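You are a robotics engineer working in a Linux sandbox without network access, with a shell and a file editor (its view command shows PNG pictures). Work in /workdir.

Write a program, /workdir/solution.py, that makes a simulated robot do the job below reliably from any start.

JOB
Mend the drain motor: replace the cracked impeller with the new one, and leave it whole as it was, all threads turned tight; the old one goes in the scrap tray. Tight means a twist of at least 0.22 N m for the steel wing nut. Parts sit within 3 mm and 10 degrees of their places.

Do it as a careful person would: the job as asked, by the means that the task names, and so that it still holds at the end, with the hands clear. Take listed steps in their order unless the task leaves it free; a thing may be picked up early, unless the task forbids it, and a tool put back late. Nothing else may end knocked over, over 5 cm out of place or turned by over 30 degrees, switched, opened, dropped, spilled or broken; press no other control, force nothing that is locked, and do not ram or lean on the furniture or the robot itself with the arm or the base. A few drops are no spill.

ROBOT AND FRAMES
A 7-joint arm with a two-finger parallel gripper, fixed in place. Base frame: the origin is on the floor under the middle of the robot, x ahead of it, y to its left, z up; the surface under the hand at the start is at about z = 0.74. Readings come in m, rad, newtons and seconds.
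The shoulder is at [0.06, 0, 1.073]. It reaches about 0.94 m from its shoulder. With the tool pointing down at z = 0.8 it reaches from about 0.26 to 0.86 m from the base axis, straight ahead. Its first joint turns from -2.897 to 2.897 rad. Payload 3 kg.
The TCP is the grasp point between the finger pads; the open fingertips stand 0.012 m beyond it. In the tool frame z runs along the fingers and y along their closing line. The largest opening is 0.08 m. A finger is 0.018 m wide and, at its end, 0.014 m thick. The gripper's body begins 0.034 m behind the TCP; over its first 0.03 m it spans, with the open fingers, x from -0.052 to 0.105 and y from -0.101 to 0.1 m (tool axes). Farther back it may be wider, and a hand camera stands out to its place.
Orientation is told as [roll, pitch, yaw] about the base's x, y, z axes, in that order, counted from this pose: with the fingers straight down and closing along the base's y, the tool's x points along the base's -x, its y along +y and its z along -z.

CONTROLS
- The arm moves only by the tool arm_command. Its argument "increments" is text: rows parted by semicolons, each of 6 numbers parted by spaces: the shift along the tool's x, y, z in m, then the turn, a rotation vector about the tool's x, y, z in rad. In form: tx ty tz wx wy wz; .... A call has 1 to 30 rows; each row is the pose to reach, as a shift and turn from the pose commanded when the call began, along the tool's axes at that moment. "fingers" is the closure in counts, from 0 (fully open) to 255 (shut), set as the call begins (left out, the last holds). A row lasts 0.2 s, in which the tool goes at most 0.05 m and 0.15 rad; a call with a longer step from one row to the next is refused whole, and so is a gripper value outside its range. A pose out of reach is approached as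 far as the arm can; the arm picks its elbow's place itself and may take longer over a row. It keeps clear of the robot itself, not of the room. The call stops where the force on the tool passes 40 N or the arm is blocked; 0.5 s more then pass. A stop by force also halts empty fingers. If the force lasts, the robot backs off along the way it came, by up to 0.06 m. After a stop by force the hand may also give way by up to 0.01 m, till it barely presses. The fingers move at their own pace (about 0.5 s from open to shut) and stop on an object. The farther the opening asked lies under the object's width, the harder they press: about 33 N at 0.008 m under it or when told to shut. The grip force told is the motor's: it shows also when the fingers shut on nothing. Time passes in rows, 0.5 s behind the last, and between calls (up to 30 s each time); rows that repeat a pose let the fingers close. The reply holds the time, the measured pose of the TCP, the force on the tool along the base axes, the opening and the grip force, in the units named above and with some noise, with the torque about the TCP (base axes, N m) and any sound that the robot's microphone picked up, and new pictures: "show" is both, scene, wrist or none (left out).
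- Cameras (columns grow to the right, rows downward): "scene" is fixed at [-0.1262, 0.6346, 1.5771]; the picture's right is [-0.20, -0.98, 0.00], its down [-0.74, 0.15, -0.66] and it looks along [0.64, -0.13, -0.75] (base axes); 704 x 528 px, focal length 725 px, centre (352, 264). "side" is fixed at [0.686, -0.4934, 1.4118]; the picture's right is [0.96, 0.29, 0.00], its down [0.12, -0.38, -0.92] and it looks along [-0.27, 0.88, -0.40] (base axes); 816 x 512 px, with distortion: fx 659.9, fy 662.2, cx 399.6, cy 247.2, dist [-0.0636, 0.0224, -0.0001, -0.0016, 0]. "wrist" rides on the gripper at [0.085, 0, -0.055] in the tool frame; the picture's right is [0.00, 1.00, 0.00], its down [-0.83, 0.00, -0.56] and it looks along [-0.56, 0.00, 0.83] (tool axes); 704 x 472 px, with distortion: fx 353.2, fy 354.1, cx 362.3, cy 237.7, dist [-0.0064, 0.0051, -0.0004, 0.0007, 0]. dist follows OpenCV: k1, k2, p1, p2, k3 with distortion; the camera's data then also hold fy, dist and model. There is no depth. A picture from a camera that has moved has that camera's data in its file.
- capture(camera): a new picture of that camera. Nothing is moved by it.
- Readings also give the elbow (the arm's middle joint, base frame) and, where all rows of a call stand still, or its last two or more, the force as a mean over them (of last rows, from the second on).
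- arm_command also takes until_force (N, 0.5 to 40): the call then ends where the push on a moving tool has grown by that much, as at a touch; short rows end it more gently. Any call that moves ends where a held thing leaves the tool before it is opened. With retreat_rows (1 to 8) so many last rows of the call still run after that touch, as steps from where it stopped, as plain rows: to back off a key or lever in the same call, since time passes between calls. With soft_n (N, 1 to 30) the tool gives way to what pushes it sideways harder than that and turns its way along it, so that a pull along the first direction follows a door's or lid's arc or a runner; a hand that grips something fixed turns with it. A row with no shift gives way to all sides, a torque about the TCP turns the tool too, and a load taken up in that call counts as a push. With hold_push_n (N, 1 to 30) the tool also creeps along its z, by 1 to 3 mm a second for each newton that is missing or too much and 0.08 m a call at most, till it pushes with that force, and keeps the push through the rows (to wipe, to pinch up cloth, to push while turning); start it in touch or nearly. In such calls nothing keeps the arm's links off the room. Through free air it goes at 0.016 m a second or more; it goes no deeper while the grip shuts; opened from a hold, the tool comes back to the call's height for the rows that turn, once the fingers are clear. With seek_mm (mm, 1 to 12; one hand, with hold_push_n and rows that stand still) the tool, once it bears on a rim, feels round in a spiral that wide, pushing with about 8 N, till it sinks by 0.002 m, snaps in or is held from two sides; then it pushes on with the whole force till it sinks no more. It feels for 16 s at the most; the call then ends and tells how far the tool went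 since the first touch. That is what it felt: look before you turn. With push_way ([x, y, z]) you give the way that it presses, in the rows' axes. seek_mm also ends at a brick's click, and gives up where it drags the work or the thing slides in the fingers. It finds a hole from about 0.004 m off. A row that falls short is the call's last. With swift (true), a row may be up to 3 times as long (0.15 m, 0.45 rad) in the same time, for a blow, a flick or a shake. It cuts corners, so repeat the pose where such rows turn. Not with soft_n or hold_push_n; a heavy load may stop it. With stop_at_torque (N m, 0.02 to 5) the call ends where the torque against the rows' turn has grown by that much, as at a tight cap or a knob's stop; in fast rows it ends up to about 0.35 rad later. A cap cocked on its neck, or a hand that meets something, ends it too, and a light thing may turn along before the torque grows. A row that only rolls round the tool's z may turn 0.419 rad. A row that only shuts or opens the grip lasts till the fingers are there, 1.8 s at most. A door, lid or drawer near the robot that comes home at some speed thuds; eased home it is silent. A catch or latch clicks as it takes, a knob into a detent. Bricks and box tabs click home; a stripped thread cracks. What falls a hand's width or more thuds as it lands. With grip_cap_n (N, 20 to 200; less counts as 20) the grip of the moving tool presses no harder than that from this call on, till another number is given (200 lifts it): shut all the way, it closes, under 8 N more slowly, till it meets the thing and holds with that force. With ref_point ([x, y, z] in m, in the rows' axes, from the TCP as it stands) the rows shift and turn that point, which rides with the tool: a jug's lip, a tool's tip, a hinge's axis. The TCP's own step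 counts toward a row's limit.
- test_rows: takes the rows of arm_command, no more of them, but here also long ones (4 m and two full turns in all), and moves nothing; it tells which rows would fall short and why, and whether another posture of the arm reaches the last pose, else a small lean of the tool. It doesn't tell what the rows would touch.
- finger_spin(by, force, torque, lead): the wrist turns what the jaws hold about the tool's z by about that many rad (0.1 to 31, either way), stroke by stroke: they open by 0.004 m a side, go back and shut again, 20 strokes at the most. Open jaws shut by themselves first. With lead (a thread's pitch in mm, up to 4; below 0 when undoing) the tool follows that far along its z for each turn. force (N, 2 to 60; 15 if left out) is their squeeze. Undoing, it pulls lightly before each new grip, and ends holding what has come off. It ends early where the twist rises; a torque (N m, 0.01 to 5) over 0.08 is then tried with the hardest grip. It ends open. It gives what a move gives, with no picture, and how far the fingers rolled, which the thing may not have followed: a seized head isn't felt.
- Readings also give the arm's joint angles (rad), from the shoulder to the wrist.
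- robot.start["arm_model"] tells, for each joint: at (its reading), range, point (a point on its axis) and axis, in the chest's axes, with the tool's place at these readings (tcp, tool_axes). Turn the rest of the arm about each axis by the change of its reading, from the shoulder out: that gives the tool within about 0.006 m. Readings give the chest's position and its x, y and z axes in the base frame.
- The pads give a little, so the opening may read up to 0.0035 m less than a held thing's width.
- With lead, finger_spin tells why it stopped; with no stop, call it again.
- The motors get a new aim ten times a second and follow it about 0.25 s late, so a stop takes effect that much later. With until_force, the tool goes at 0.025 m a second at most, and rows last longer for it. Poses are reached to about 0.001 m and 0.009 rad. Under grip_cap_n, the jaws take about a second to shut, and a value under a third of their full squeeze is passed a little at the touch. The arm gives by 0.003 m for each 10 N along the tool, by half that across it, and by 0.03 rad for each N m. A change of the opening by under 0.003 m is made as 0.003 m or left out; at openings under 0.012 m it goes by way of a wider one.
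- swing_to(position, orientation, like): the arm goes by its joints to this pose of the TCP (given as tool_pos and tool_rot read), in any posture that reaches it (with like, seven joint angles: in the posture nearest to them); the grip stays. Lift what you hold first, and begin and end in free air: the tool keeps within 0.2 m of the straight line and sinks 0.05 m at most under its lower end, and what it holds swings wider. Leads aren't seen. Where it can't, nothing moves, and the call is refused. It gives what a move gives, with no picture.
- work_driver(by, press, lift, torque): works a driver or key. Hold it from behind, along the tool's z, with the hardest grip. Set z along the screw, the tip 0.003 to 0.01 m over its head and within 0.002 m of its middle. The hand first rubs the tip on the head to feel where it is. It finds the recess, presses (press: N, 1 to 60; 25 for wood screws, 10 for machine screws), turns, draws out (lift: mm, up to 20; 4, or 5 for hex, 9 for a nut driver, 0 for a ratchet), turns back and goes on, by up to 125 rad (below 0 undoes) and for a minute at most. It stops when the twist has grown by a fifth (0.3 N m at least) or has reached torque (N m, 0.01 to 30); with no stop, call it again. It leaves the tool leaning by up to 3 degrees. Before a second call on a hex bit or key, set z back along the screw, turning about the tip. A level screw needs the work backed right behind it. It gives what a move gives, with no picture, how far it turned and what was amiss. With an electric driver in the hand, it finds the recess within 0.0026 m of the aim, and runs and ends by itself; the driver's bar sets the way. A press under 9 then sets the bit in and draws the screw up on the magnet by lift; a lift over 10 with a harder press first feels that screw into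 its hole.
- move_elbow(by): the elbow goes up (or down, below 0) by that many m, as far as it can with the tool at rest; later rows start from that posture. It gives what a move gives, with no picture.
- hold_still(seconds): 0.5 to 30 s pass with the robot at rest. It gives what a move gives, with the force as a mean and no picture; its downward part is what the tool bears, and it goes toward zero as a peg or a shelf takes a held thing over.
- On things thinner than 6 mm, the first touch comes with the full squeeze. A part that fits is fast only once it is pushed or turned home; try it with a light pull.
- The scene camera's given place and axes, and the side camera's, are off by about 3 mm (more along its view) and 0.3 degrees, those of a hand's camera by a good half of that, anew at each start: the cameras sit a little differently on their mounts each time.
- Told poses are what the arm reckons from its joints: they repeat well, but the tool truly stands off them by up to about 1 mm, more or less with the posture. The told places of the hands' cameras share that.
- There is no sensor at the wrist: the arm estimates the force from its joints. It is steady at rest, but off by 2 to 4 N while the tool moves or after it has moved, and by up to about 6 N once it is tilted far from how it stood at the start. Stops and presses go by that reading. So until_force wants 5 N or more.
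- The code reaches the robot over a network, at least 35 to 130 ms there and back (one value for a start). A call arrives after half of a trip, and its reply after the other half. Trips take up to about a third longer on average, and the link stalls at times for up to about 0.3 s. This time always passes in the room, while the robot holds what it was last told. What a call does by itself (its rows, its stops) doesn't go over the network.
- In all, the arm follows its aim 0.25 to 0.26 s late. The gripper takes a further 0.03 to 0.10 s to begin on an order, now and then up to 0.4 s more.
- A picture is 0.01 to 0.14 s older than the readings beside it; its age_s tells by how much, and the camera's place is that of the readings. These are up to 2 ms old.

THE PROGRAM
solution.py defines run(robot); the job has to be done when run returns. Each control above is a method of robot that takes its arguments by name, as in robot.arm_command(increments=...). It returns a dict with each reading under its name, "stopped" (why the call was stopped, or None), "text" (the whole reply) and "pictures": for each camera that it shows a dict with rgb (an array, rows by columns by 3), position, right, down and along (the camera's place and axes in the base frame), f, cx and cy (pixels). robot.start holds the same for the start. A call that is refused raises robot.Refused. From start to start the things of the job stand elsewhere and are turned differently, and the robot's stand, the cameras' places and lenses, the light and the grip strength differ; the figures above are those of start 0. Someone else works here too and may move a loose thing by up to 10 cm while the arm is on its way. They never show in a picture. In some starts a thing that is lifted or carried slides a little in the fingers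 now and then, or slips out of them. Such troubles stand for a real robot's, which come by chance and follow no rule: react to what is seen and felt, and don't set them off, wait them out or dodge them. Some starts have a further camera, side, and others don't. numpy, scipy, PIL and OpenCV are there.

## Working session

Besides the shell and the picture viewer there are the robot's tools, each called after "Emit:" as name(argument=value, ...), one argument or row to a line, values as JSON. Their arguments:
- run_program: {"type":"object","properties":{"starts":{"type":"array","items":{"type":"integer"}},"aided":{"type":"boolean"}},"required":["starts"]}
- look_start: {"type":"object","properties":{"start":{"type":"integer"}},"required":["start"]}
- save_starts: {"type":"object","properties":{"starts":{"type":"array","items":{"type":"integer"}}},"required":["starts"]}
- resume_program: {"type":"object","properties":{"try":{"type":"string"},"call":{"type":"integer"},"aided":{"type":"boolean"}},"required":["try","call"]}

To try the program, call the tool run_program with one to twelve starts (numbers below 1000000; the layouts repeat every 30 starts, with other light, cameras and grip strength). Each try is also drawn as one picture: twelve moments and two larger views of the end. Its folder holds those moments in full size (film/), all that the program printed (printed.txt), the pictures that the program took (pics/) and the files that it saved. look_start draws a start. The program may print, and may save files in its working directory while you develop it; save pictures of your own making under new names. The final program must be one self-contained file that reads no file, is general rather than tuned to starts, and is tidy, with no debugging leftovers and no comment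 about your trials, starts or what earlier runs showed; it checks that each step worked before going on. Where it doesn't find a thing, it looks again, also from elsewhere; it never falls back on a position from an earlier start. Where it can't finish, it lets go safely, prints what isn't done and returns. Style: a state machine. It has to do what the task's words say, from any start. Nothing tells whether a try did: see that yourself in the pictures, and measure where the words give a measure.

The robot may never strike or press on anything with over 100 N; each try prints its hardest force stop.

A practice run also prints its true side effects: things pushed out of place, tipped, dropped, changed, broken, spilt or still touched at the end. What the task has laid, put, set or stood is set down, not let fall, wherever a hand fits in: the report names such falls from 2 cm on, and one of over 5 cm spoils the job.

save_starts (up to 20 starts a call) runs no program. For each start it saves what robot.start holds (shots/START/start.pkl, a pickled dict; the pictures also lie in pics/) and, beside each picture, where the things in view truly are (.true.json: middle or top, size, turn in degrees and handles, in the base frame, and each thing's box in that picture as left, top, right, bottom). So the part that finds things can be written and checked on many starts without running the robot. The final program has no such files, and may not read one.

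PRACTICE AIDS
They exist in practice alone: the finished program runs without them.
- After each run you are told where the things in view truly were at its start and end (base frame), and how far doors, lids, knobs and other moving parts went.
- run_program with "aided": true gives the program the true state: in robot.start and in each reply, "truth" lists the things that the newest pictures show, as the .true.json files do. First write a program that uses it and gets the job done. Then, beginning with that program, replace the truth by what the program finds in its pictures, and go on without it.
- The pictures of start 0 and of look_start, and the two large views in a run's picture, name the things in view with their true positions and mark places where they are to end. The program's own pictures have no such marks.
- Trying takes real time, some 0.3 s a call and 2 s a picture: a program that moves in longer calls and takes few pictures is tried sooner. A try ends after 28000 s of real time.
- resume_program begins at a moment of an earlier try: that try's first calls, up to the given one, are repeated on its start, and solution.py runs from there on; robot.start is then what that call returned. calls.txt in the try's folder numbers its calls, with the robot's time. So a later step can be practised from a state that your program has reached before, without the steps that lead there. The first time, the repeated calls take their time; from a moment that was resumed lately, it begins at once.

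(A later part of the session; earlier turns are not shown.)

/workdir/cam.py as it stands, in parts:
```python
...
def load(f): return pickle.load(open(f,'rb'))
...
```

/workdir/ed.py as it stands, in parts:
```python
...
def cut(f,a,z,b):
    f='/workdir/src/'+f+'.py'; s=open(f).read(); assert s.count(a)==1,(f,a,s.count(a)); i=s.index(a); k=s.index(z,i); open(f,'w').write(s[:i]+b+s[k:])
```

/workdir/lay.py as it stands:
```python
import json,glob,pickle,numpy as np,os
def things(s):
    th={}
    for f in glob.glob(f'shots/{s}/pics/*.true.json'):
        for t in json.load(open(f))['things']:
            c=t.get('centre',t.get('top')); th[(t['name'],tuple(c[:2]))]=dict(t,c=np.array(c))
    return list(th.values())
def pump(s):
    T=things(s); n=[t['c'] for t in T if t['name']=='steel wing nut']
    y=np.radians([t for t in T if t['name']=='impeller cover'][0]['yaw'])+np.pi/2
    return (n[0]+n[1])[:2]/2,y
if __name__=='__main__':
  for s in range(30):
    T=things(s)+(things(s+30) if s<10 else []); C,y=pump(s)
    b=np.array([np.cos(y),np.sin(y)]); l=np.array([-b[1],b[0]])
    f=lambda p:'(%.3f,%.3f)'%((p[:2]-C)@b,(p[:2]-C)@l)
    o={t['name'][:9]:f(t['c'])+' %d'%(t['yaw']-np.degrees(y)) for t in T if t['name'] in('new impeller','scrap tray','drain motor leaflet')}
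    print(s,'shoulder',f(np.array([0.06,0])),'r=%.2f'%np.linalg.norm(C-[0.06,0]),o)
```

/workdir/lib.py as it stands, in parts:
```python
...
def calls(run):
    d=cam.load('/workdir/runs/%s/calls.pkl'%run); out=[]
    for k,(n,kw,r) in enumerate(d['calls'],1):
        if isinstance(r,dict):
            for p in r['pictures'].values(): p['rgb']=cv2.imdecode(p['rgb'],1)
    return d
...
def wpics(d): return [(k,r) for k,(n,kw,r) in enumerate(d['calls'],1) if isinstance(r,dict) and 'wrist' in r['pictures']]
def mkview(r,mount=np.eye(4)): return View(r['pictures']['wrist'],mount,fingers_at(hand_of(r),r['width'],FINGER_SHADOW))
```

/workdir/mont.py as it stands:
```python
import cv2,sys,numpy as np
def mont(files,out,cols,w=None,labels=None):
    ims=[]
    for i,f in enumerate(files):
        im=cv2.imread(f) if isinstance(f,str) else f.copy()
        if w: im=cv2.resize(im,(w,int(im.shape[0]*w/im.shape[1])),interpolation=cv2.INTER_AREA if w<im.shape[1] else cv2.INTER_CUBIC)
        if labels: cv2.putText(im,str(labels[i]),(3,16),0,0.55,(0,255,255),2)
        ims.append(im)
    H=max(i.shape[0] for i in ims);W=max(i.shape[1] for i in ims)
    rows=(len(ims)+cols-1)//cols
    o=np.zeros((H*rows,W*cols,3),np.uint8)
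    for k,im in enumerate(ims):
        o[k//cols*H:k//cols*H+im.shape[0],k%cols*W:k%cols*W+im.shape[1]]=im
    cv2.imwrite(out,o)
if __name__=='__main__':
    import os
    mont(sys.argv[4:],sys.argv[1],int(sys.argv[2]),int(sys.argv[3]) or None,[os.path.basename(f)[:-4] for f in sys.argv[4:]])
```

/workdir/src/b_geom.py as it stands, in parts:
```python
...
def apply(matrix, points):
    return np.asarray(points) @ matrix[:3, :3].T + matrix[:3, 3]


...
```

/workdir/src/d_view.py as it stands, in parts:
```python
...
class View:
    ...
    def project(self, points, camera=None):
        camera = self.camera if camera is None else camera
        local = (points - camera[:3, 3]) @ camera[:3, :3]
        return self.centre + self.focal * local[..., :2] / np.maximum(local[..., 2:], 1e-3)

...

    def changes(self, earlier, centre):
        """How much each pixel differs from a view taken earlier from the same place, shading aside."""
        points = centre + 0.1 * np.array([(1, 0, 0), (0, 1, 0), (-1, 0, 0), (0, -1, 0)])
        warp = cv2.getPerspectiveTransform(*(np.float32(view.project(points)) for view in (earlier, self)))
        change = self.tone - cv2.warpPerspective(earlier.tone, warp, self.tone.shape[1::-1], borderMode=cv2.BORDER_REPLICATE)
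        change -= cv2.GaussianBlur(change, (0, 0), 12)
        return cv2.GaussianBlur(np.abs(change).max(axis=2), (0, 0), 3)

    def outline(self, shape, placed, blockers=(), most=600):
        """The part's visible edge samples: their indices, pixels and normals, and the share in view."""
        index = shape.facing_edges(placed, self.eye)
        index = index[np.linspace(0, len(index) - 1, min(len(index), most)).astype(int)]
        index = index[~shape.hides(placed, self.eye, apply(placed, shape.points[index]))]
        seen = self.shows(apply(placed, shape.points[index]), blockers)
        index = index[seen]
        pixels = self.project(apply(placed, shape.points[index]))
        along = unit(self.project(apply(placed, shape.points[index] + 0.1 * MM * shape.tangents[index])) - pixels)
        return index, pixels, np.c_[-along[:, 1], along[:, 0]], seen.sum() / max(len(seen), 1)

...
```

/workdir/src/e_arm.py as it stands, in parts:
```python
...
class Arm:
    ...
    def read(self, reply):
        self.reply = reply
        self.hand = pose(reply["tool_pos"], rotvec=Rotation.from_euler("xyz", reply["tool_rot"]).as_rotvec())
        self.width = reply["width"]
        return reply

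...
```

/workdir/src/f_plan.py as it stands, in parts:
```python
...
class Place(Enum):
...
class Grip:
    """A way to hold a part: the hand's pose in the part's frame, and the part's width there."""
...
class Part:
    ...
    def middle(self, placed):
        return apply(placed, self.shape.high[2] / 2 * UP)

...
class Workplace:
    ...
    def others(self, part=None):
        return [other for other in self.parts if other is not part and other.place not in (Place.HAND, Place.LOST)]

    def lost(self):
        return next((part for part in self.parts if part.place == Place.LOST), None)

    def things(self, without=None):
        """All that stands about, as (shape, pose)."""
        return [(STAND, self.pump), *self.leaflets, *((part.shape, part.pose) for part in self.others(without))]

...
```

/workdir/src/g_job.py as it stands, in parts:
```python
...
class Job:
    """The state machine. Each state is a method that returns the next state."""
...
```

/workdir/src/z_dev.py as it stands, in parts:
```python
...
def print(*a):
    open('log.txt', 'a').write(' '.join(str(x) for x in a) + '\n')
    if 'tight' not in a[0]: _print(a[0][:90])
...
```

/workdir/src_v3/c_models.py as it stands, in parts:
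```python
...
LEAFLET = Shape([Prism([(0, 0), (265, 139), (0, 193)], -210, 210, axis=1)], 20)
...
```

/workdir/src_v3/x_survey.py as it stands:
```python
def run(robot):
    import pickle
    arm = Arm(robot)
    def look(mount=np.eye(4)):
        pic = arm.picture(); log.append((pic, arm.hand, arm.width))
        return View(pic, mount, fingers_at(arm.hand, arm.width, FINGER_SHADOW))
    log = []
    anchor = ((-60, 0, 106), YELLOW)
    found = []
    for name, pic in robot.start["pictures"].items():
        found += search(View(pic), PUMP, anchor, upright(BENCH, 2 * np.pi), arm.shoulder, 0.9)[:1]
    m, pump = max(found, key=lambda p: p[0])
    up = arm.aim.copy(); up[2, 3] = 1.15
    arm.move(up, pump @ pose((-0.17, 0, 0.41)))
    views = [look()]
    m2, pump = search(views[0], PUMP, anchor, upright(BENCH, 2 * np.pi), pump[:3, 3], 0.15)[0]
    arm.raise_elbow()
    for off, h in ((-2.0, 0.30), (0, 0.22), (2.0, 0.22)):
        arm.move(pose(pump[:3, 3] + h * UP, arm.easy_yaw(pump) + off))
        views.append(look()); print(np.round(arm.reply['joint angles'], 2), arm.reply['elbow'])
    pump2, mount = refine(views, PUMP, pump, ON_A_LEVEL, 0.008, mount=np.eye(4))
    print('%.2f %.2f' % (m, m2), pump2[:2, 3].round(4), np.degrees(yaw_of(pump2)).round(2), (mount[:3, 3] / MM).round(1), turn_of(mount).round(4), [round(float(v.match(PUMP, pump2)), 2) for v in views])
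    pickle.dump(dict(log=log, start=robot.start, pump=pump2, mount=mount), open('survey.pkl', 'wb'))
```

```bash
cd /workdir; sed -n 174,200p src/f_plan.py; echo ------; cat src/z_dev.py src/y_drop.py; echo -----; cat lib.py wl.py t26.py ed.py mk.sh; cat sumr.py
```

```text
                raised.append(spots[(below < 1 * MM) & (above > 5 * MM)] + height * UP)
        spots = np.concatenate(raised)
        return spots[~(self.change_at(part, spots) < self.UNCHANGED)]

    def changed_spots(self, part):
        """The places where the bench has changed the most."""
        spots = self.floors(part, [0, BASE_TOP * MM], grid(self.pump[:3, 3], 0.5, 4 * MM))
        change = np.nan_to_num(self.change_at(part, spots))
        while len(spots) and change.max() > 1.5 * self.UNCHANGED:
            spot = spots[change.argmax()]
            log('spot', apply(np.linalg.inv(self.pump), spot)[:2].round(3), change.max().round(3))
            yield spot
            change[np.linalg.norm(spots - spot, axis=1) < 0.07] = 0

    def find(self, view, part, rests, centre, radius, **options):
        found = search(view, part.shape, part.anchor, rests, centre, radius, self.things(part), **options)
        return [pair for pair in found if self.is_vacant(part, pair[1])]

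    def guesses(self, part, views, centre, radius):
        """Lists of the poses that a lost part may have, the quickest to check first."""
        if part.pose is not None:
            yield [part.pose] if part.seat is None else [part.pose, self.pump @ part.seat]
        for heights, tries in (([0], 6), (self.PERCHES, 12))[:2 if part.grips else 1]:
            options = dict(floors=partial(self.floors, part, heights), tries=tries)
            found = [self.find(view, part, part.rests(BENCH), centre, radius, **options) for view in views]
            yield [placed for fits in found for _, placed in fits[:tries // 2]]

------


import time as _time
_T0 = _time.time(); REAL_LIMIT = 1500
class _Abort(BaseException): pass
def log_state(job, state):
    if _time.time() - _T0 > REAL_LIMIT or (globals().get('DRILL') and job.world.new.place == Place.PUMP): raise _Abort
    open('log.txt', 'a').write(f"{job.arm.reply['time_s']:6.1f} s  {state.__name__} {job.part.name if job.part else ''} #{len(job.robot.calls)} cpu {_time.process_time():.0f}\n")
def truth_of(job, part):
    key = {'left': 'steel', 'righ': 'steel', 'cove': 'impeller c'}.get(part.name[:4], part.name[:5])
    for n, k, r in job.robot.calls[::-1][:6]:
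        T = [t for t in r.get('truth', []) if t['name'].startswith(key) and 'centre' in t] if isinstance(r, dict) else []
        if T:
            t = min(T, key=lambda t: np.linalg.norm(t['centre'] - part.middle(part.pose)))
            return 'truth', t['centre'], t['tilt']
_LOG = []
def log(*a):
    _LOG.append(' '.join(str(x) for x in a))
    open('log.txt', 'a').write('      ' + _LOG[-1] + '\n')
_print = print
def print(*a):
    open('log.txt', 'a').write(' '.join(str(x) for x in a) + '\n')
    if 'tight' not in a[0]: _print(a[0][:90])
class _Rec:
    def __init__(s, robot):
        s._r = robot; s.start = robot.start; s.Refused = robot.Refused; s.calls = []
    def __getattr__(s, name):
        def f(**k):
            if _time.time() - _T0 > REAL_LIMIT + 200: raise _Abort
            try: r = getattr(s._r, name)(**k)
            except s.Refused as e:
                s.calls.append((name, k, str(e))); raise
            c = dict(r); c['pictures'] = {n: dict(p, rgb=cv2.imencode('.png', np.asarray(p['rgb']))[1]) for n, p in (r.get('pictures') or {}).items()}
            s.calls.append((name, k, c))
            if r.get('stopped'): log('#%d stop:' % len(s.calls), r['stopped'][:110])
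            for l in r['text'].split('\n'):
                if 'sound' in l or 'heard' in l: log('#%d' % len(s.calls), l[:200])
            if r.get('pictures'): log('#%d pic' % len(s.calls), [(t['name'][:9], t.get('centre'), t.get('yaw'), t.get('tilt')) for t in r.get('truth', []) if t['name'][:5] in ('steel', 'impel', 'crack', 'new i')] or '')
            return r
        return f
_run = run
def run(robot):
    import pickle, time
    np.set_printoptions(suppress=True, linewidth=200)
    rec = _Rec(robot); t = time.time()
    try: _run(rec)
    except _Abort: _print('aborted')
    finally:
        pickle.dump(dict(start=robot.start, calls=rec.calls), open('calls.pkl', 'wb')); _print('real %.0f cpu %.0f' % (time.time() - t, time.process_time()))
DRILL = True; DROP_SEED, DROP_P, DROP_MAX = 2, {'left': 0.6, 'righ': 0.6, 'cove': 0.3, 'crac': 0.7, 'new ': 0.6}, 6
def _inject():
    S = dict(job=None, rng=None, left=None, n=0, on=False)
    init, follow, lift = Job.__init__, Arm.follow, Job.lift
    def init2(self, robot):
        init(self, robot); S['job'] = self
        S['rng'] = np.random.default_rng([DROP_SEED, int(np.asarray(robot.start['pictures']['scene']['rgb'], np.int64).sum())])
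    def lift(self, lift=lift):
        S['left'] = None
        if S['n'] < DROP_MAX and self.grip.plain and S['rng'].random() < DROP_P[self.part.name[:4]]:
            S['left'] = S['rng'].uniform(0.02, 0.2); S['part'] = self.part
        return lift(self)
    def follow2(self, poses, opening=None, **o):
        job = S['job']
        if S['left'] is not None and job.held is not None and job.part is S['part'] and job.part.place in (Place.HAND, Place.STUD) and 'stop_at_torque' not in o and 'seek_mm' not in o:
            prev = self.aim
            for i, p in enumerate(poses):
                S['left'] -= np.linalg.norm((p - prev)[:3, 3]); prev = p
                if S['left'] < 0:
                    S['left'] = None; S['n'] += 1
                    if i and follow(self, poses[:i], opening, **o): return True
                    log('INJECT drop', job.part.name, apply(np.linalg.inv(job.world.pump), job.held_pose[:3, 3]).round(3))
                    follow(self, [p] * 3, self.width + 4 * MM)
                    follow(self, [self.aim] * 4, 0.0)
                    self.reply['stopped'] = 'injected'
                    return True
        elif job is not None and job.held is None: S['left'] = None
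        return follow(self, poses, opening, **o)
    Job.__init__, Job.lift, Arm.follow = init2, lift, follow2
_inject()
-----
for _f in ('a_head','b_geom','c_models','d_view','e_arm','f_plan','g_job'): exec(open('/workdir/src/%s.py'%_f).read())
import cam,time,sys
from mont import mont
np.set_printoptions(precision=3,suppress=True,linewidth=200)
def tool(p,rpy):
    T=pose(p); T[:3,:3]=Rotation.from_euler('xyz',rpy).as_matrix()@np.diag([-1.,1,-1]); return T
def fingers(T,w): return [(FINGER_SHADOW,T@pose((0,w/2,0))),(FINGER_SHADOW,T@pose((0,-w/2,0),np.pi))]
def over(v,items,s=2,pad=15,blockers=(),crop=True,rot=True):
    im=(255*(v.rgb[:,:,::-1]/255.)**0.8).astype(np.uint8); im=cv2.resize(im,None,fx=s,fy=s,interpolation=cv2.INTER_CUBIC); U=[]
    for k,(sh,T) in enumerate(items):
        idx,uv,n,_=v.outline(sh,T,[x for j,x in enumerate(items) if j!=k]+list(blockers)); U.append(uv)
        for u in uv: cv2.circle(im,tuple(np.round(((u+0.5)*s-0.5)*16).astype(int)),14,(0,255,0),-1,cv2.LINE_AA,4)
    U=np.concatenate(U) if U else []
    if crop and len(U):
        lo=np.maximum(U.min(0)-pad,0).astype(int)*s; hi=(U.max(0)+pad).astype(int)*s; im=im[lo[1]:hi[1],lo[0]:hi[0]]
    return cv2.rotate(im,cv2.ROTATE_180) if rot else im
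log=print
def calls(run):
    d=cam.load('/workdir/runs/%s/calls.pkl'%run); out=[]
    for k,(n,kw,r) in enumerate(d['calls'],1):
        if isinstance(r,dict):
            for p in r['pictures'].values(): p['rgb']=cv2.imdecode(p['rgb'],1)
    return d
def hand_of(r): return pose(r['tool_pos'],rotvec=Rotation.from_euler('xyz',r['tool_rot']).as_rotvec())
def wpics(d): return [(k,r) for k,(n,kw,r) in enumerate(d['calls'],1) if isinstance(r,dict) and 'wrist' in r['pictures']]
def mkview(r,mount=np.eye(4)): return View(r['pictures']['wrist'],mount,fingers_at(hand_of(r),r['width'],FINGER_SHADOW))
from lib import *
import lay,types
def world_for(run,s):
    d=calls(run); W=wpics(d); C,y=lay.pump(s%30)
    rb=types.SimpleNamespace(start=d['start'],Refused=KeyError,test_rows=lambda increments:dict(text="ok"))
    j=Job(rb); w=j.world
    w.survey=[mkview(r) for k,r in W[:4]]
    w.pump,j.mount=refine(w.survey,PUMP,pose((*C,BENCH),y),ON_A_LEVEL,8*MM,mount=np.eye(4))
    for p in (*w.nuts,w.cover,w.old): p.pose=w.pump@p.seat
    return d,j,w
from wl import *
run,s,k0=sys.argv[1],int(sys.argv[2]),int(sys.argv[3])
d,j,w=world_for(run,s); W=wpics(d)
new=[mkview(r,j.mount) for k,r in W if k>k0][:4]
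ims=[]
for v,e in zip(new,w.survey):
    c=v.changes(e,w.pump[:3,3]); print(np.percentile(c,[10,50,90,99]),np.linalg.norm(v.eye-e.eye)*1e3,turn_between(v.camera,e.camera))
    a=v.rgb[:,:,::-1].astype(np.uint8); b=cv2.applyColorMap(np.clip(c/0.25*255,0,255).astype(np.uint8),cv2.COLORMAP_INFERNO)
    ims.append(np.hstack([a,b]))
cv2.imwrite('o.png',cv2.resize(np.vstack(ims),None,fx=0.8,fy=0.8,interpolation=cv2.INTER_AREA))
def sub(f,a,b):
    f='/workdir/src/'+f+'.py'; s=open(f).read(); assert s.count(a)==1,(f,a,s.count(a)); open(f,'w').write(s.replace(a,b))
def cut(f,a,z,b):
    f='/workdir/src/'+f+'.py'; s=open(f).read(); assert s.count(a)==1,(f,a,s.count(a)); i=s.index(a); k=s.index(z,i); open(f,'w').write(s[:i]+b+s[k:])
cd /workdir; if [ "$1" = drop ]; then cat src/{a_head,b_geom,c_models,d_view,e_arm,f_plan,g_job,y_drop,z_dev}.py > solution.py; else cat src/{a_head,b_geom,c_models,d_view,e_arm,f_plan,g_job,z_dev}.py > solution.py; fi; python3 -m py_compile solution.py
import sys,glob,re
pat=sys.argv[2] if len(sys.argv)>2 else 'Trouble|SLID|heard|sound|mended|Not done|found|tight'
for d in sorted(glob.glob('runs/%s_start*'%sys.argv[1]),key=lambda d:int(d.split('start')[1])):
    print('==',d[5:]); st=''
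    try: L=open(d+'/log.txt').read().split('\n')
    except OSError: continue
    for l in L:
        if re.match(r' *\d+\.\d s ',l): st=l.strip()
        elif re.search(pat,l) and ' pic ' not in l: print('  ',st[:48],'|',l.strip()[:150])
```

```bash
cd /workdir; rm -rf src_v4; cp -r src src_v4; ls runs | tail -8; ls runs/020_start25 | head -20
cat > replay.py <<'EOF'
# replays a recorded run with the code that made it and keeps a light snapshot at the start of each state
import sys,pickle,copy,types,time,os
run,srcdir=sys.argv[1],sys.argv[2]; drill=len(sys.argv)>3
for f in ('a_head','b_geom','c_models','d_view','e_arm','f_plan','g_job')+(('y_drop',) if drill else ()): exec(open('/workdir/%s/%s.py'%(srcdir,f)).read())
import cam
d=cam.load('/workdir/runs/%s/calls.pkl'%run)
class End(BaseException): pass
class R:
    class Refused(Exception): pass
    start=d['start']; k=0
    def __getattr__(s,name):
        def f(**kw):
            if R.k>=len(d['calls']): raise End
            n,k0,r=d['calls'][R.k]; R.k+=1
            if n!=name or k0!=kw: print('DIVERGED',R.k,name,str(kw)[:100],str(k0)[:100]); 
            if n!=name: raise End
            if isinstance(r,str): raise R.Refused(r)
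            r=dict(r); r['pictures']={n:dict(p,rgb=cv2.imdecode(p['rgb'],1)) for n,p in r['pictures'].items()}
            return r
        return f
S=[]
def log(*a): pass
def truth_of(*a): pass
def gr(g): return None if g is None else dict(vars(g))
def log_state(j,state):
    w=j.world
    S.append(copy.deepcopy(dict(state=state.__name__,k=R.k,parts=[(p.place.name,p.pose,p.near) for p in w.parts],failed=w.failed_hands,false=w.false_sightings,pinches=w.pinches,
      aim=j.arm.aim,hand=j.arm.hand,width=j.arm.width,opening=j.arm.opening,part=None if j.part is None else w.parts.index(j.part),goal=j.goal and j.goal.name,grip=gr(j.grip),held=j.held,planned=j.planned,
      mount=j.mount,pump=w.pump,leaflets=[p for _,p in w.leaflets],hands=j.survey_hands)))
try: Job(R()).run()
except End: pass
pickle.dump(S,open('/workdir/snap_%s.pkl'%run,'wb')); print(run,len(S),R.k,len(d['calls']))
EOF
export OMP_NUM_THREADS=1; (python3 replay.py 020_start25 src_v4 drill > r25.txt 2>&1; python3 replay.py 020_start27 src_v4 drill > r27.txt 2>&1) & python3 replay.py 020_start26 src_v4 drill > r26.txt 2>&1; wait; tail -n 5 r2?.txt
```

```text
019_start5
019_start6
019_start7
019_start8
019_start9
020_start25
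020_start26
020_start27
calls.pkl
calls.txt
film
film.png
log.txt
pics
printed.txt
solution.py
==> r25.txt <==
    d=cam.load('/workdir/runs/%s/calls.pkl'%run)
  File "/workdir/cam.py", line 2, in load
    def load(f): return pickle.load(open(f,'rb'))
                                    ~~~~^^^^^^^^
FileNotFoundError: [Errno 2] No such file or directory: '/workdir/runs/<function run at 0x7fe2f80fd620>/calls.pkl'

==> r26.txt <==
    d=cam.load('/workdir/runs/%s/calls.pkl'%run)
  File "/workdir/cam.py", line 2, in load
    def load(f): return pickle.load(open(f,'rb'))
                                    ~~~~^^^^^^^^
FileNotFoundError: [Errno 2] No such file or directory: '/workdir/runs/<function run at 0x7fabe2cb1620>/calls.pkl'

==> r27.txt <==
    d=cam.load('/workdir/runs/%s/calls.pkl'%run)
  File "/workdir/cam.py", line 2, in load
    def load(f): return pickle.load(open(f,'rb'))
                                    ~~~~^^^^^^^^
FileNotFoundError: [Errno 2] No such file or directory: '/workdir/runs/<function run at 0x7ffa4b451620>/calls.pkl'
```

```bash
cd /workdir; sed -i 's/^run,srcdir=/RUN,srcdir=/; s/calls.pkl.%run/calls.pkl'"'"'%RUN/; s/snap_%s.pkl.%run/snap_%s.pkl'"'"'%RUN/; s/print(run,len/print(RUN,len/' replay.py
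export OMP_NUM_THREADS=1; (python3 replay.py 020_start25 src_v4 drill > r25.txt 2>&1; python3 replay.py 020_start27 src_v4 drill > r27.txt 2>&1) & python3 replay.py 020_start26 src_v4 drill > r26.txt 2>&1; wait; tail -n 5 r2?.txt | cut -c1-250
```

```text
Still running in the background as job /tmp/bash_jobs.1000/ac9d1281a4bf (pid 5745).
```

```bash
cd /workdir; tail -n 5 r2?.txt | cut -c1-250; ls snap_*; grep -n -v ' pic ' runs/020_start26/log.txt | grep -n -i -B6 -A3 'did not arrive' | head -90 | cut -c1-200
```

```text
==> r25.txt <==
Trouble: the hand has no room at the right wing nut.
Trouble: the hand did not arrive (stopped in row 22: the held thing left the tool; the commanded pose is now the measured one).
Trouble: the hand did not arrive (injected).
Trouble: the hand did not arrive (injected).
020_start25 130 603 603

==> r26.txt <==
Trouble: the hand did not arrive (None).
Trouble: the hand did not arrive (None).
Trouble: the hand did not arrive (injected).
Trouble: the hand did not arrive (injected).
020_start26 145 594 594

==> r27.txt <==
snap_020_start25.pkl
snap_020_start26.pkl
84-95:      pull 2.4
85-96: 299.6 s  lift right wing nut #160 cpu 29
86-98:      hold right wing nut 0.76 [ 0.5 -0.4  0.3] [ 0.    0.   -0.02] 0.0133 
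87-99: 301.6 s  choose right wing nut #162 cpu 30
88-100: 301.6 s  park right wing nut #162 cpu 30
89-101:      INJECT drop right wing nut [-0.033 -0.037  0.142]
90:102:Trouble: the hand did not arrive (injected).
91-103: 307.8 s  recover right wing nut #166 cpu 30
92-104: 312.0 s  choose right wing nut #168 cpu 30
93-105: 312.0 s  search right wing nut #168 cpu 30
--
158-192: 462.1 s  grasp cover #237 cpu 66
159-193: 468.5 s  lift cover #241 cpu 66
160-195:      hold cover 0.81 [0.3 0.2 0.3] [ 0. -0. -0.] 0.0266 
161-196: 472.9 s  choose cover #243 cpu 67
162-197: 472.9 s  park cover #243 cpu 67
163-198:      INJECT drop cover [-0.    0.    0.14]
164:199:Trouble: the hand did not arrive (injected).
165-200: 476.6 s  recover cover #245 cpu 67
166-201: 477.4 s  park cover #246 cpu 67
167-202:      #247 stop: stopped in row 6: the held thing left the tool; the commanded pose is now the measured one
168:203:Trouble: the hand did not arrive (stopped in row 6: the held thing left the tool; the commanded pose is now the measured one).
169-204: 479.8 s  recover cover #247 cpu 68
170-205: 483.9 s  choose cover #249 cpu 68
171-206: 483.9 s  search cover #249 cpu 68
--
296-390:      #407 stop: stopped in row 10: the force on the tool changed by as much as was asked; the commanded pose now lies on the r
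297-391:      down True 2.5 136.0
298-392: 863.8 s  confirm cover #409 cpu 152
299-394:      sight cover [0.28, 0.57] [19.9 -1.1] -25.7
300-395: 864.6 s  choose cover #410 cpu 152
301-396: 864.6 s  search cover #410 cpu 152
302:397:Trouble: the hand did not arrive (None).
303-398: 868.5 s  recover cover #412 cpu 152
304-399: 868.5 s  choose cover #412 cpu 152
305-400: 868.5 s  search cover #412 cpu 152
306:401:Trouble: the hand did not arrive (None).
307-402: 870.4 s  recover cover #414 cpu 152
308-403: 870.4 s  choose cover #414 cpu 152
309-404: 870.4 s  search cover #414 cpu 152
310:405:Trouble: the hand did not arrive (None).
311-406: 872.2 s  recover cover #416 cpu 152
312-407: 872.2 s  choose cover #416 cpu 152
313-408: 872.2 s  search cover #416 cpu 152
314:409:Trouble: the hand did not arrive (None).
315-410: 873.9 s  recover cover #418 cpu 153
316-411: 873.9 s  choose cover #418 cpu 153
317-412: 873.9 s  search cover #418 cpu 153
318:413:Trouble: the hand did not arrive (None).
319-414: 875.7 s  recover cover #420 cpu 153
320-415: 875.7 s  choose cover #420 cpu 153
321-416: 875.7 s  search cover #420 cpu 153
322:417:Trouble: the hand did not arrive (None).
323-418: 877.4 s  recover cover #422 cpu 153
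324-419: 877.4 s  choose cover #422 cpu 153
325-420: 877.4 s  search cover #422 cpu 153
--
395-514:1034.5 s  lift cracked impeller #487 cpu 194
396-516:      hold cracked impeller 0.81 [ 0.  -0.1 -0.8] [ 0. -0.  0.] 0.0147 
397-517:1037.3 s  choose cracked impeller #489 cpu 194
398-518:1037.3 s  scrap cracked impeller #489 cpu 194
399-519:      INJECT drop cracked impeller [-0.014 -0.057  0.151]
400-520:      #491 heard: thud
401:521:Trouble: the hand did not arrive (injected).
402-522:1042.3 s  recover cracked impeller #492 cpu 194
403-523:1046.5 s  choose cracked impeller #494 cpu 194
404-524:1046.5 s  search cracked impeller #494 cpu 194
--
470-609:1170.8 s  lift new impeller #545 cpu 236
471-611:      hold new impeller 0.75 [ 0.2 -0.   0.6] [ 0.   -0.08 -0.  ] 0.0147 
472-612:1174.8 s  choose new impeller #548 cpu 236
473-613:1174.8 s  fit new impeller #548 cpu 236
474-614:      INJECT drop new impeller [ 0.071 -0.11   0.159]
475-615:      #550 heard: thud
476:616:Trouble: the hand did not arrive (injected).
477-617:1180.2 s  recover new impeller #551 cpu 236
478-618:1184.4 s  choose new impeller #553 cpu 236
479-619:1184.4 s  search new impeller #553 cpu 236
```

```bash
cd /workdir; cat > t27.py <<'EOF'
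from lib import *
d=calls('020_start26')
for k in range(404,428):
    n,kw,r=d['calls'][k-1]
    print(k,n,{a:(b if a!='increments' else (len(b.split(';')),b.split(';')[-1])) for a,b in kw.items()})
    if isinstance(r,dict): print('    ',np.round(r['tool_pos'],3),np.round(r['tool_rot'],2),np.round(r['joint angles'],2), r['text'][:200].replace('\n',' | ') if k in(411,412,414,423,424) else '')
EOF
python3 t27.py | cut -c1-330
```

```text
404 arm_command {'increments': (1, '0.000000 0.000000 0.000000 0.000000 0.000000 -0.000000')}
     [0.6   0.516 0.831] [-0.01  0.7  -0.79] [0.38 1.08 0.39 1.14 0.38 1.14 1.19] 
405 arm_command {'increments': (1, '-0.000000 0.000000 -0.000000 0.000000 0.000000 0.000000'), 'show': 'wrist'}
     [0.6   0.516 0.831] [-0.01  0.7  -0.79] [0.38 1.08 0.39 1.14 0.38 1.14 1.19] 
406 arm_command {'increments': (2, ' -0.000271 0.000017 -0.000227 -0.001476 0.001249 -0.001109')}
     [0.6   0.516 0.831] [-0.01  0.7  -0.79] [0.38 1.08 0.39 1.14 0.38 1.14 1.19] 
407 arm_command {'increments': (13, ' -0.032230 0.000109 0.037956 -0.001476 0.001249 -0.001109'), 'until_force': 6}
     [0.6   0.515 0.799] [ 0.01  0.69 -0.78] [0.38 1.14 0.38 1.11 0.37 1.1  1.16] 
408 arm_command {'increments': (1, '-0.000000 -0.000000 -0.000000 -0.000000 0.000000 0.000000'), 'fingers': 83}
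     [0.6   0.515 0.799] [ 0.01  0.69 -0.78] [0.38 1.14 0.38 1.11 0.37 1.1  1.16] 
409 arm_command {'increments': (4, ' -0.000000 -0.000000 -0.090000 -0.000000 0.000000 0.000000')}
     [0.641 0.474 0.868] [ 0.01  0.7  -0.78] [0.32 1.06 0.37 1.05 0.36 1.26 1.17] 
410 arm_command {'increments': (1, '0.000000 0.000000 -0.000000 0.000000 -0.000000 -0.000000'), 'show': 'wrist'}
     [0.641 0.474 0.868] [ 0.01  0.7  -0.78] [0.32 1.06 0.37 1.05 0.36 1.26 1.17] 
411 move_elbow {'by': 0.3}
     [0.641 0.474 0.868] [ 0.01  0.7  -0.78] [0.32 1.06 0.37 1.05 0.36 1.26 1.17] time_s: 866.1 | tool_pos: [0.6409, 0.4744, 0.868] | tool_rot: [0.007, 0.695, -0.78] | force: [-1.4, 0.3, 1.0] | wrist_torque: [-0.03, -0.03, 0.07] | width: 0.0542 | finger_force: 0.1 | joint angles: [0.319, 1.063, 
412 arm_command {'increments': (22, ' 0.183678 -0.242422 -0.216526 0.277008 -0.651095 -0.749066'), 'fingers': 0}
     [0.641 0.474 1.117] [ 0.    0.7  -0.78] [0.39 1.05 0.4  0.44 0.35 1.79 1.46] time_s: 868.5 | tool_pos: [0.6414, 0.474, 1.1166] | tool_rot: [0.004, 0.7, -0.783] | force: [0.6, -0.6, -0.2] | wrist_torque: [0.0, 0.18, 0.18] | width: 0.0801 | finger_force: 0.1 | joint angles: [0.389, 1.051, 0.4
413 move_elbow {'by': 0.3}
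     [0.641 0.474 1.116] [ 0.    0.7  -0.78] [0.38 1.02 0.41 0.5  0.35 1.77 1.46] 
414 arm_command {'increments': (15, ' 0.025066 -0.244201 -0.024449 0.277295 -0.657870 -0.749183'), 'fingers': 0}
     [0.641 0.473 1.12 ] [ 0.    0.7  -0.78] [0.34 1.02 0.52 0.53 0.26 1.75 1.48] time_s: 870.4 | tool_pos: [0.6406, 0.4728, 1.1204] | tool_rot: [0.004, 0.7, -0.785] | force: [-1.8, -0.8, 1.5] | wrist_torque: [0.09, -0.16, 0.06] | width: 0.0801 | finger_force: 0.1 | joint angles: [0.335, 1.016, 
415 move_elbow {'by': 0.3}
     [0.64  0.473 1.12 ] [ 0.    0.7  -0.78] [0.34 1.02 0.52 0.53 0.26 1.75 1.48] 
416 arm_command {'increments': (15, ' 0.022460 -0.242805 -0.021669 0.277996 -0.657677 -0.751094'), 'fingers': 0}
     [0.639 0.473 1.125] [ 0.    0.7  -0.78] [0.32 1.02 0.58 0.53 0.22 1.76 1.49] 
417 move_elbow {'by': 0.3}
     [0.639 0.473 1.124] [ 0.    0.7  -0.78] [0.32 1.02 0.58 0.53 0.22 1.76 1.49] 
418 arm_command {'increments': (15, ' 0.018554 -0.241896 -0.019334 0.277996 -0.657677 -0.751094'), 'fingers': 0}
     [0.637 0.472 1.133] [ 0.    0.69 -0.78] [0.35 1.05 0.58 0.44 0.2  1.8  1.51] 
419 move_elbow {'by': 0.3}
     [0.637 0.472 1.132] [ 0.    0.69 -0.78] [0.32 1.03 0.62 0.5  0.18 1.78 1.51] 
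420 arm_command {'increments': (15, ' 0.013116 -0.239940 -0.013341 0.274488 -0.649160 -0.751928'), 'fingers': 0}
     [0.636 0.471 1.136] [ 0.    0.69 -0.79] [0.32 1.03 0.62 0.48 0.17 1.79 1.51] 
421 move_elbow {'by': 0.3}
     [0.636 0.471 1.135] [ 0.    0.69 -0.78] [0.32 1.03 0.62 0.48 0.17 1.79 1.51] 
422 arm_command {'increments': (15, ' 0.010745 -0.238841 -0.011186 0.273348 -0.649693 -0.753156'), 'fingers': 0}
     [0.634 0.471 1.142] [ 0.    0.69 -0.79] [0.33 1.04 0.62 0.45 0.17 1.81 1.52] 
423 move_elbow {'by': 0.3}
     [0.634 0.471 1.142] [ 0.    0.69 -0.78] [0.33 1.04 0.62 0.46 0.17 1.81 1.52] time_s: 878.3 | tool_pos: [0.6343, 0.4707, 1.1421] | tool_rot: [0.002, 0.691, -0.785] | force: [0.4, -2.5, -0.1] | wrist_torque: [0.4, 0.13, 0.06] | width: 0.0801 | finger_force: 0.0 | joint angles: [0.333, 1.037, 
424 arm_command {'increments': (15, ' 0.006215 -0.236953 -0.006669 0.271516 -0.650415 -0.752471'), 'fingers': 0}
     [0.466 0.304 1.151] [ 0.  0. -0.] [-0.31 -0.27  0.87  2.05  0.22  1.28  0.48] time_s: 882.5 | tool_pos: [0.4659, 0.3045, 1.1514] | tool_rot: [0.0, 0.002, -0.005] | force: [-2.3, 0.5, 1.0] | wrist_torque: [-0.06, -0.13, 0.0] | width: 0.0801 | finger_force: 0.0 | joint angles: [-0.311, -0.269,
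425 arm_command {'increments': (1, '0.000000 0.000000 -0.000000 -0.000000 -0.000000 -0.000000'), 'show': 'wrist'}
     [0.466 0.304 1.151] [ 0.  0. -0.] [-0.31 -0.27  0.87  2.05  0.21  1.28  0.48] 
426 move_elbow {'by': 0.3}
     [0.466 0.304 1.151] [-0.  0. -0.] [ 0.08 -0.19  0.52  2.05  0.1   1.26  0.57] 
427 arm_command {'increments': (11, ' -0.160457 0.005226 0.110170 -0.006058 -0.003134 0.708792'), 'fingers': 0}
     [0.626 0.309 1.04 ] [ 0.01  0.   -0.71] [ 0.09  0.35  0.46  1.73 -0.16  1.1   1.32] 
```

```bash
cd /workdir; for r in runs/*/; do if [ -f $r/log.txt ] && ! grep -q INJECT $r/log.txt; then n=$(grep -c -E 'left the tool|not in the fingers' $r/log.txt); echo "$(basename $r) $n $(grep -c SLID $r/log.txt) $(grep -c mended $r/log.txt)"; fi; done | awk '{printf "%s | ", $0} END {print ""}'; for r in 013 014 015 016 017; do python3 sumr.py $r 'left the tool|not in the fing|found|heard' 2>/dev/null | grep -v Trouble | cut -c1-190 | awk '/^==/{h=$0;next}{if(h){print h;h=""};print}'; done
```

```text
014_start2 0 0 0 | 014_start3 0 0 0 | 014_start4 0 0 0 | 015_start2 0 0 0 | 015_start3 3 0 0 | 015_start4 3 0 0 | 015_start6 0 0 0 | 016_start0 0 0 1 | 016_start1 0 0 1 | 016_start10 0 0 0 | 016_start11 0 0 1 | 016_start12 0 0 0 | 016_start13 0 0 1 | 016_start2 0 0 1 | 016_start5 0 2 1 | 016_start6 0 0 0 | 016_start7 0 2 1 | 016_start8 0 1 0 | 016_start9 1 0 0 | 017_start14 2 1 1 | 017_start15 0 0 1 | 017_start16 0 1 1 | 017_start17 0 0 1 | 017_start18 0 0 1 | 017_start19 0 0 1 | 017_start20 0 5 1 | 017_start21 0 1 1 | 017_start22 2 1 1 | 017_start23 0 1 1 | 017_start24 4 1 1 | 017_start28 4 16 1 | 019_start8 2 4 1 | 
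== 015_start3
   602.3 s  recover left wing nut | #342 stop: stopped in row 3: the held thing left the tool; the commanded pose is now the measured one
   602.3 s  recover left wing nut | trouble: the hand did not arrive (stopped in row 3: the held thing left the tool; the commanded pose is now the measured one)
   604.4 s  recover left wing nut | stopped in row 3: the held thing left the tool; the commanded pose is now the measured one
== 015_start4
   147.1 s  park left wing nut | #80 stop: stopped in row 4: the held thing left the tool; the commanded pose is now the measured one
   147.1 s  park left wing nut | #80 heard: thud
   147.1 s  park left wing nut | trouble: the hand did not arrive (stopped in row 4: the held thing left the tool; the commanded pose is now the measured one)
   148.5 s  recover left wing nut | heard: thud
   148.5 s  recover left wing nut | stopped in row 4: the held thing left the tool; the commanded pose is now the measured one
== 016_start9
   141.4 s  lift left wing nut | trouble: the left wing nut is not in the fingers
   143.8 s  recover left wing nut | #83 heard: thud
== 017_start14
   475.1 s  lift left wing nut #249 | #251 stop: stopped in row 6: the held thing left the tool; the commanded pose is now the measured one
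   482.9 s  search left wing nut #254 | found left wing nut BENCH [0.142  0.5712 0.7505] 0.0 ('truth', [0.141, 0.573, 0.75], 0)
== 017_start15
   48.6 s  search left wing nut #11 | found left wing nut STUD [0.2208 0.6634 0.8726] 0.0 ('truth', [0.221, 0.663, 0.872], 0)
== 017_start21
   390.6 s  search cracked impeller #201 | found scrap tray BENCH [0.3203 0.411  0.753 ] 0.0 ('truth', [0.32, 0.411, 0.754], 0)
   441.9 s  search new impeller #222 | found new impeller BENCH [0.3858 0.5929 0.754 ] 0.0 ('truth', [0.386, 0.593, 0.754], 0)
== 017_start22
   294.3 s  park right wing nut #160 | #161 stop: stopped in row 5: the held thing left the tool; the commanded pose is now the measured one
   294.3 s  park right wing nut #160 | #161 heard: thud
   300.7 s  search right wing nut #163 | found right wing nut ASTRAY [0.2926 0.5821 0.7475] 89.0 ('truth', [0.292, 0.581, 0.747], 90)
   375.2 s  search right wing nut #188 | found right wing nut ASTRAY [0.1973 0.5422 0.7475] 89.0 ('truth', [0.197, 0.542, 0.747], 90)
== 017_start24
   54.2 s  search left wing nut #13 | found left wing nut STUD [0.2555 0.5577 0.8725] 0.0 ('truth', [0.256, 0.557, 0.872], 0)
   430.0 s  park cover #197 | #198 stop: stopped in row 21: the held thing left the tool; the commanded pose is now the measured one
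   444.2 s  search cover #200 | found cover BENCH [0.3848 0.2945 0.775 ] 0.0 ('truth', [0.37, 0.29, 0.775], 0)
   659.0 s  lift left wing nut #296 | #298 stop: stopped in row 5: the held thing left the tool; the commanded pose is now the measured one
   666.7 s  search left wing nut #301 | found left wing nut BENCH [0.1764 0.6379 0.7505] 0.0 ('truth', [0.177, 0.637, 0.75], 0)
== 017_start28
   176.5 s  park left wing nut #85 | #86 stop: stopped in row 12: the held thing left the tool; the commanded pose is now the measured one
   176.5 s  park left wing nut #85 | #86 heard: thud
   187.1 s  search left wing nut #88 | found left wing nut ASTRAY [0.1836 0.4657 0.7473] 90.0 ('truth', [0.184, 0.467, 0.747], 90)
   252.8 s  search left wing nut #105 | found left wing nut ASTRAY [0.184  0.466  0.7474] 90.0 ('truth', [0.184, 0.467, 0.747], 90)
   335.0 s  search left wing nut #129 | found left wing nut ASTRAY [0.2227 0.5931 0.7474] 89.0 ('truth', [0.223, 0.594, 0.747], 90)
   549.3 s  search left wing nut #206 | found left wing nut ASTRAY [0.1218 0.4582 0.7473] 91.0 ('truth', [0.121, 0.459, 0.747], 90)
   866.1 s  lift cracked impeller #347 | #348 stop: stopped in row 6: the held thing left the tool; the commanded pose is now the measured one
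   872.6 s  search cracked impeller #351 | found cracked impeller ASTRAY [0.5383 0.4492 0.7573] 124.0 ('truth', [0.332, 0.481, 0.84], 0)
   924.9 s  search cracked impeller #361 | found cracked impeller PUMP [0.3323 0.4808 0.84  ] 0.0 ('truth', [0.332, 0.481, 0.84], 0)
```

```bash
cd /workdir; cat /tmp/bash_jobs.1000/ac9d1281a4bf/rc; tail -n 2 r27.txt; grep -c DIVERGED r2?.txt; cat > snap.py <<'EOF'
from wl import *
import pickle
_D={}
def load(run):
    if run not in _D: _D.clear(); _D[run]=calls(run),pickle.load(open('/workdir/snap_%s.pkl'%run,'rb'))
    return _D[run]
def restore(run,i):
    d,S=load(run); s=S[i]; W=wpics(d)
    rb=types.SimpleNamespace(start=d['start'],Refused=KeyError,test_rows=lambda increments:dict(text="ok"))
    j=Job(rb); w=j.world; a=j.arm
    j.mount=s['mount']; w.pump=s['pump']; w.leaflets=[(LEAFLET,p) for p in s['leaflets']]; j.survey_hands=s['hands']
    w.survey=[mkview(r,j.mount) for k,r in W[:4]]
    first=next(x for x in S if x['state']=='choose')
    w.surveyed=[(p.shape,q[1]) for p,q in zip(w.parts,first['parts']) if q[0]!='LOST']
    for p,(pl,po,ne) in zip(w.parts,s['parts']): p.place,p.pose,p.near=Place[pl],po,ne
    w.failed_hands,w.false_sightings,w.pinches=list(s['failed']),list(s['false']),list(s['pinches'])
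    a.aim,a.hand,a.width,a.opening=s['aim'],s['hand'],s['width'],s['opening']
    j.part=None if s['part'] is None else w.parts[s['part']]; j.goal=s['goal'] and Place[s['goal']]
    j.grip=s['grip'] and Grip(**s['grip']); j.held=s['held']; j.planned=s['planned']
    end=S[i+1]['k'] if i+1<len(S) else 10**6
    pics=[(k,r) for k,r in W if s['k']<k<=end]
    return j,w,pics
def truth(part,pics,w):
    key={'left':'steel','righ':'steel','cove':'impeller c'}.get(part.name[:4],part.name[:5]); out=[]
    for k,r in pics:
        for t in r.get('truth',[]):
            if t['name'].startswith(key) and 'centre' in t:
                if part in w.nuts:
                    o=w.nuts[1-w.nuts.index(part)]
                    if np.linalg.norm(o.middle(o.pose)-t['centre'])<0.012: continue
                out=[np.array(t['centre']),t.get('tilt')]
    return out
EOF
cat > t28.py <<'EOF'
from snap import *
for run in ('020_start25','020_start26','020_start27'):
    d,S=load(run)
    for i,s in enumerate(S):
        if s['state']=='search' and i+1<len(S) and S[i+1]['k']-s['k']>8:
            j,w,pics=restore(run,i); p=w.lost()
            print(run,i,s['k'],p.name,len(pics),'near',p.near,'truth',truth(p,pics,w))
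EOF
OMP_NUM_THREADS=1 python3 t28.py
```

```text
r25.txt:0
r26.txt:0
r27.txt:0
020_start25 10 84 left wing nut 7 near [0.625 0.312 0.88 ] truth [array([0.625, 0.313, 0.878]), 0]
020_start25 17 111 left wing nut 7 near [0.616 0.332 0.871] truth [array([0.625, 0.313, 0.878]), 0]
020_start25 35 225 right wing nut 7 near [0.57  0.2   0.881] truth [array([0.579, 0.199, 0.764]), 0]
020_start25 40 242 right wing nut 7 near [0.579 0.199 0.754] truth [array([0.579, 0.199, 0.764]), 0]
020_start25 45 258 right wing nut 7 near [0.579 0.199 0.754] truth [array([0.579, 0.199, 0.764]), 0]
020_start25 50 272 right wing nut 7 near [0.579 0.199 0.753] truth [array([0.579, 0.199, 0.764]), 0]
020_start25 55 287 right wing nut 7 near [0.579 0.199 0.754] truth [array([0.579, 0.199, 0.764]), 0]
020_start25 60 302 right wing nut 7 near [0.579 0.199 0.754] truth [array([0.579, 0.199, 0.764]), 0]
020_start25 65 317 right wing nut 7 near [0.579 0.199 0.754] truth [array([0.579, 0.199, 0.764]), 0]
020_start25 70 332 right wing nut 7 near [0.579 0.199 0.753] truth [array([0.579, 0.199, 0.764]), 0]
020_start25 75 346 right wing nut 7 near [0.579 0.199 0.753] truth [array([0.579, 0.199, 0.764]), 0]
020_start25 80 361 right wing nut 7 near [0.579 0.199 0.753] truth [array([0.579, 0.199, 0.764]), 0]
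020_start25 89 393 right wing nut 7 near [0.482 0.278 0.876] truth [array([0.469, 0.219, 0.747]), 90]
020_start25 98 435 right wing nut 7 near [0.431 0.254 0.74 ] truth [array([0.432, 0.253, 0.747]), 90]
020_start25 114 494 cover 7 near [0.666 0.381 0.881] truth [array([0.647, 0.447, 0.775]), 0]
020_start25 123 524 cracked impeller 19 near [0.658 0.187 0.892] truth [array([0.763, 0.19 , 0.767]), 43]
020_start25 127 564 cracked impeller 19 near [0.647 0.392 0.765] truth [array([0.763, 0.19 , 0.767]), 43]
020_start26 20 168 right wing nut 7 near [0.576 0.277 0.881] truth [array([0.534, 0.24 , 0.747]), 90]
020_start26 49 249 cover 7 near [0.563 0.252 0.88 ] truth [array([0.483, 0.237, 0.766]), 136]
020_start26 54 268 cover 7 near [0.502 0.235 0.8  ] truth [array([0.483, 0.237, 0.766]), 136]
020_start26 59 288 cover 7 near [0.502 0.234 0.8  ] truth [array([0.483, 0.237, 0.766]), 136]
020_start26 64 309 cover 7 near [0.502 0.234 0.8  ] truth [array([0.483, 0.237, 0.766]), 136]
020_start26 69 330 cover 7 near [0.502 0.234 0.8  ] truth [array([0.483, 0.237, 0.766]), 136]
020_start26 74 349 cover 7 near [0.502 0.234 0.8  ] truth [array([0.483, 0.237, 0.766]), 136]
020_start26 79 370 cover 7 near [0.502 0.234 0.8  ] truth [array([0.483, 0.237, 0.766]), 136]
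020_start26 106 422 cover 7 near [0.612 0.547 0.802] truth [array([0.614, 0.552, 0.766]), 136]
020_start26 115 459 cover 10 near [0.62  0.535 0.8  ] truth [array([0.725, 0.499, 0.775]), 0]
020_start26 124 494 cracked impeller 7 near [0.607 0.229 0.891] truth [array([0.541, 0.239, 0.756]), 122]
020_start26 142 553 new impeller 19 near [0.685 0.211 0.899] truth [array([0.695, 0.197, 0.754]), 0]cat: /tmp/bash_jobs.1000/ac9d1281a4bf/rc: No such file or directory
Traceback (most recent call last):
  File "/workdir/t28.py", line 3, in <module>
    d,S=load(run)
        ~~~~^^^^^
  File "/workdir/snap.py", line 5, in load
    if run not in _D: _D.clear(); _D[run]=calls(run),pickle.load(open('/workdir/snap_%s.pkl'%run,'rb'))
                                                                 ~~~~^^^^^^^^^^^^^^^^^^^^^^^^^^^^^^^^^
FileNotFoundError: [Errno 2] No such file or directory: '/workdir/snap_020_start27.pkl'
```

```bash
cd /workdir; cat > e10.py <<'EOF'
from ed import *
cut('d_view','    def changes(self, earlier, centre):','    def outline(','''    def covered(self, things):
        """Which pixels show one of the things, or lie close by."""
        mask = np.zeros(self.size[::-1], np.uint8)
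        for shape, placed in things:
            for solid in shape.solids:
                pixels = np.clip(self.project(apply(placed, solid.corners)), -9000, 9000)
                cv2.fillConvexPoly(mask, cv2.convexHull(np.int32(pixels)), 1)
        return cv2.dilate(mask, cv2.getStructuringElement(cv2.MORPH_ELLIPSE, (17, 17))) > 0

    def changes(self, earlier, centre, moved):
        """How much the picture differs near each pixel from an earlier one from the same place; nan at the moved things."""
        points = centre + 0.1 * np.array([(1, 0, 0), (0, 1, 0), (-1, 0, 0), (0, -1, 0)])
        warp = cv2.getPerspectiveTransform(*(np.float32(view.project(points)) for view in (earlier, self)))
        change = self.tone - cv2.warpPerspective(earlier.tone, warp, self.tone.shape[1::-1], borderMode=cv2.BORDER_REPLICATE)
        unknown = self.covered([*moved, *self.blockers, *earlier.blockers])
        change[unknown] = np.median(change, axis=(0, 1))
        change = cv2.GaussianBlur(np.abs(change - cv2.GaussianBlur(change, (0, 0), 12)).max(axis=2), (0, 0), 3)
        return np.where(unknown, np.nan, cv2.dilate(change, np.ones((9, 9), np.uint8)))

''')
EOF
python3 e10.py; cat > t29.py <<'EOF'
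from snap import *
run,i=sys.argv[1],int(sys.argv[2])
j,w,pics=restore(run,i); p=w.lost(); ims=[]
now=[(q.shape,q.pose) for q in w.others()]
same=lambda a,b:a[0] is b[0] and np.allclose(a[1],b[1],atol=2e-3)
moved=[a for a in now if not any(same(a,b) for b in w.surveyed)]+[a for a in w.surveyed if not any(same(a,b) for b in now)]
T=truth(p,pics,w)
for (k,r),e in zip(pics,w.survey):
    v=mkview(r,j.mount); c=v.changes(e,w.pump[:3,3],moved)
    a=v.rgb[:,:,::-1].astype(np.uint8); b=cv2.applyColorMap(np.clip(np.nan_to_num(c)/0.25*255,0,255).astype(np.uint8),cv2.COLORMAP_INFERNO); b[np.isnan(c)]=(90,60,0)
    for im in (b,): cv2.circle(im,tuple(int(x) for x in v.project(T[0])),35,(0,255,0),1)
    ims.append(np.hstack([a,b]))
cv2.imwrite('o.png',cv2.resize(np.vstack(ims),None,fx=0.8,fy=0.8,interpolation=cv2.INTER_AREA))
EOF
OMP_NUM_THREADS=1 python3 t29.py 020_start25 123
```

```text
(no output)
```

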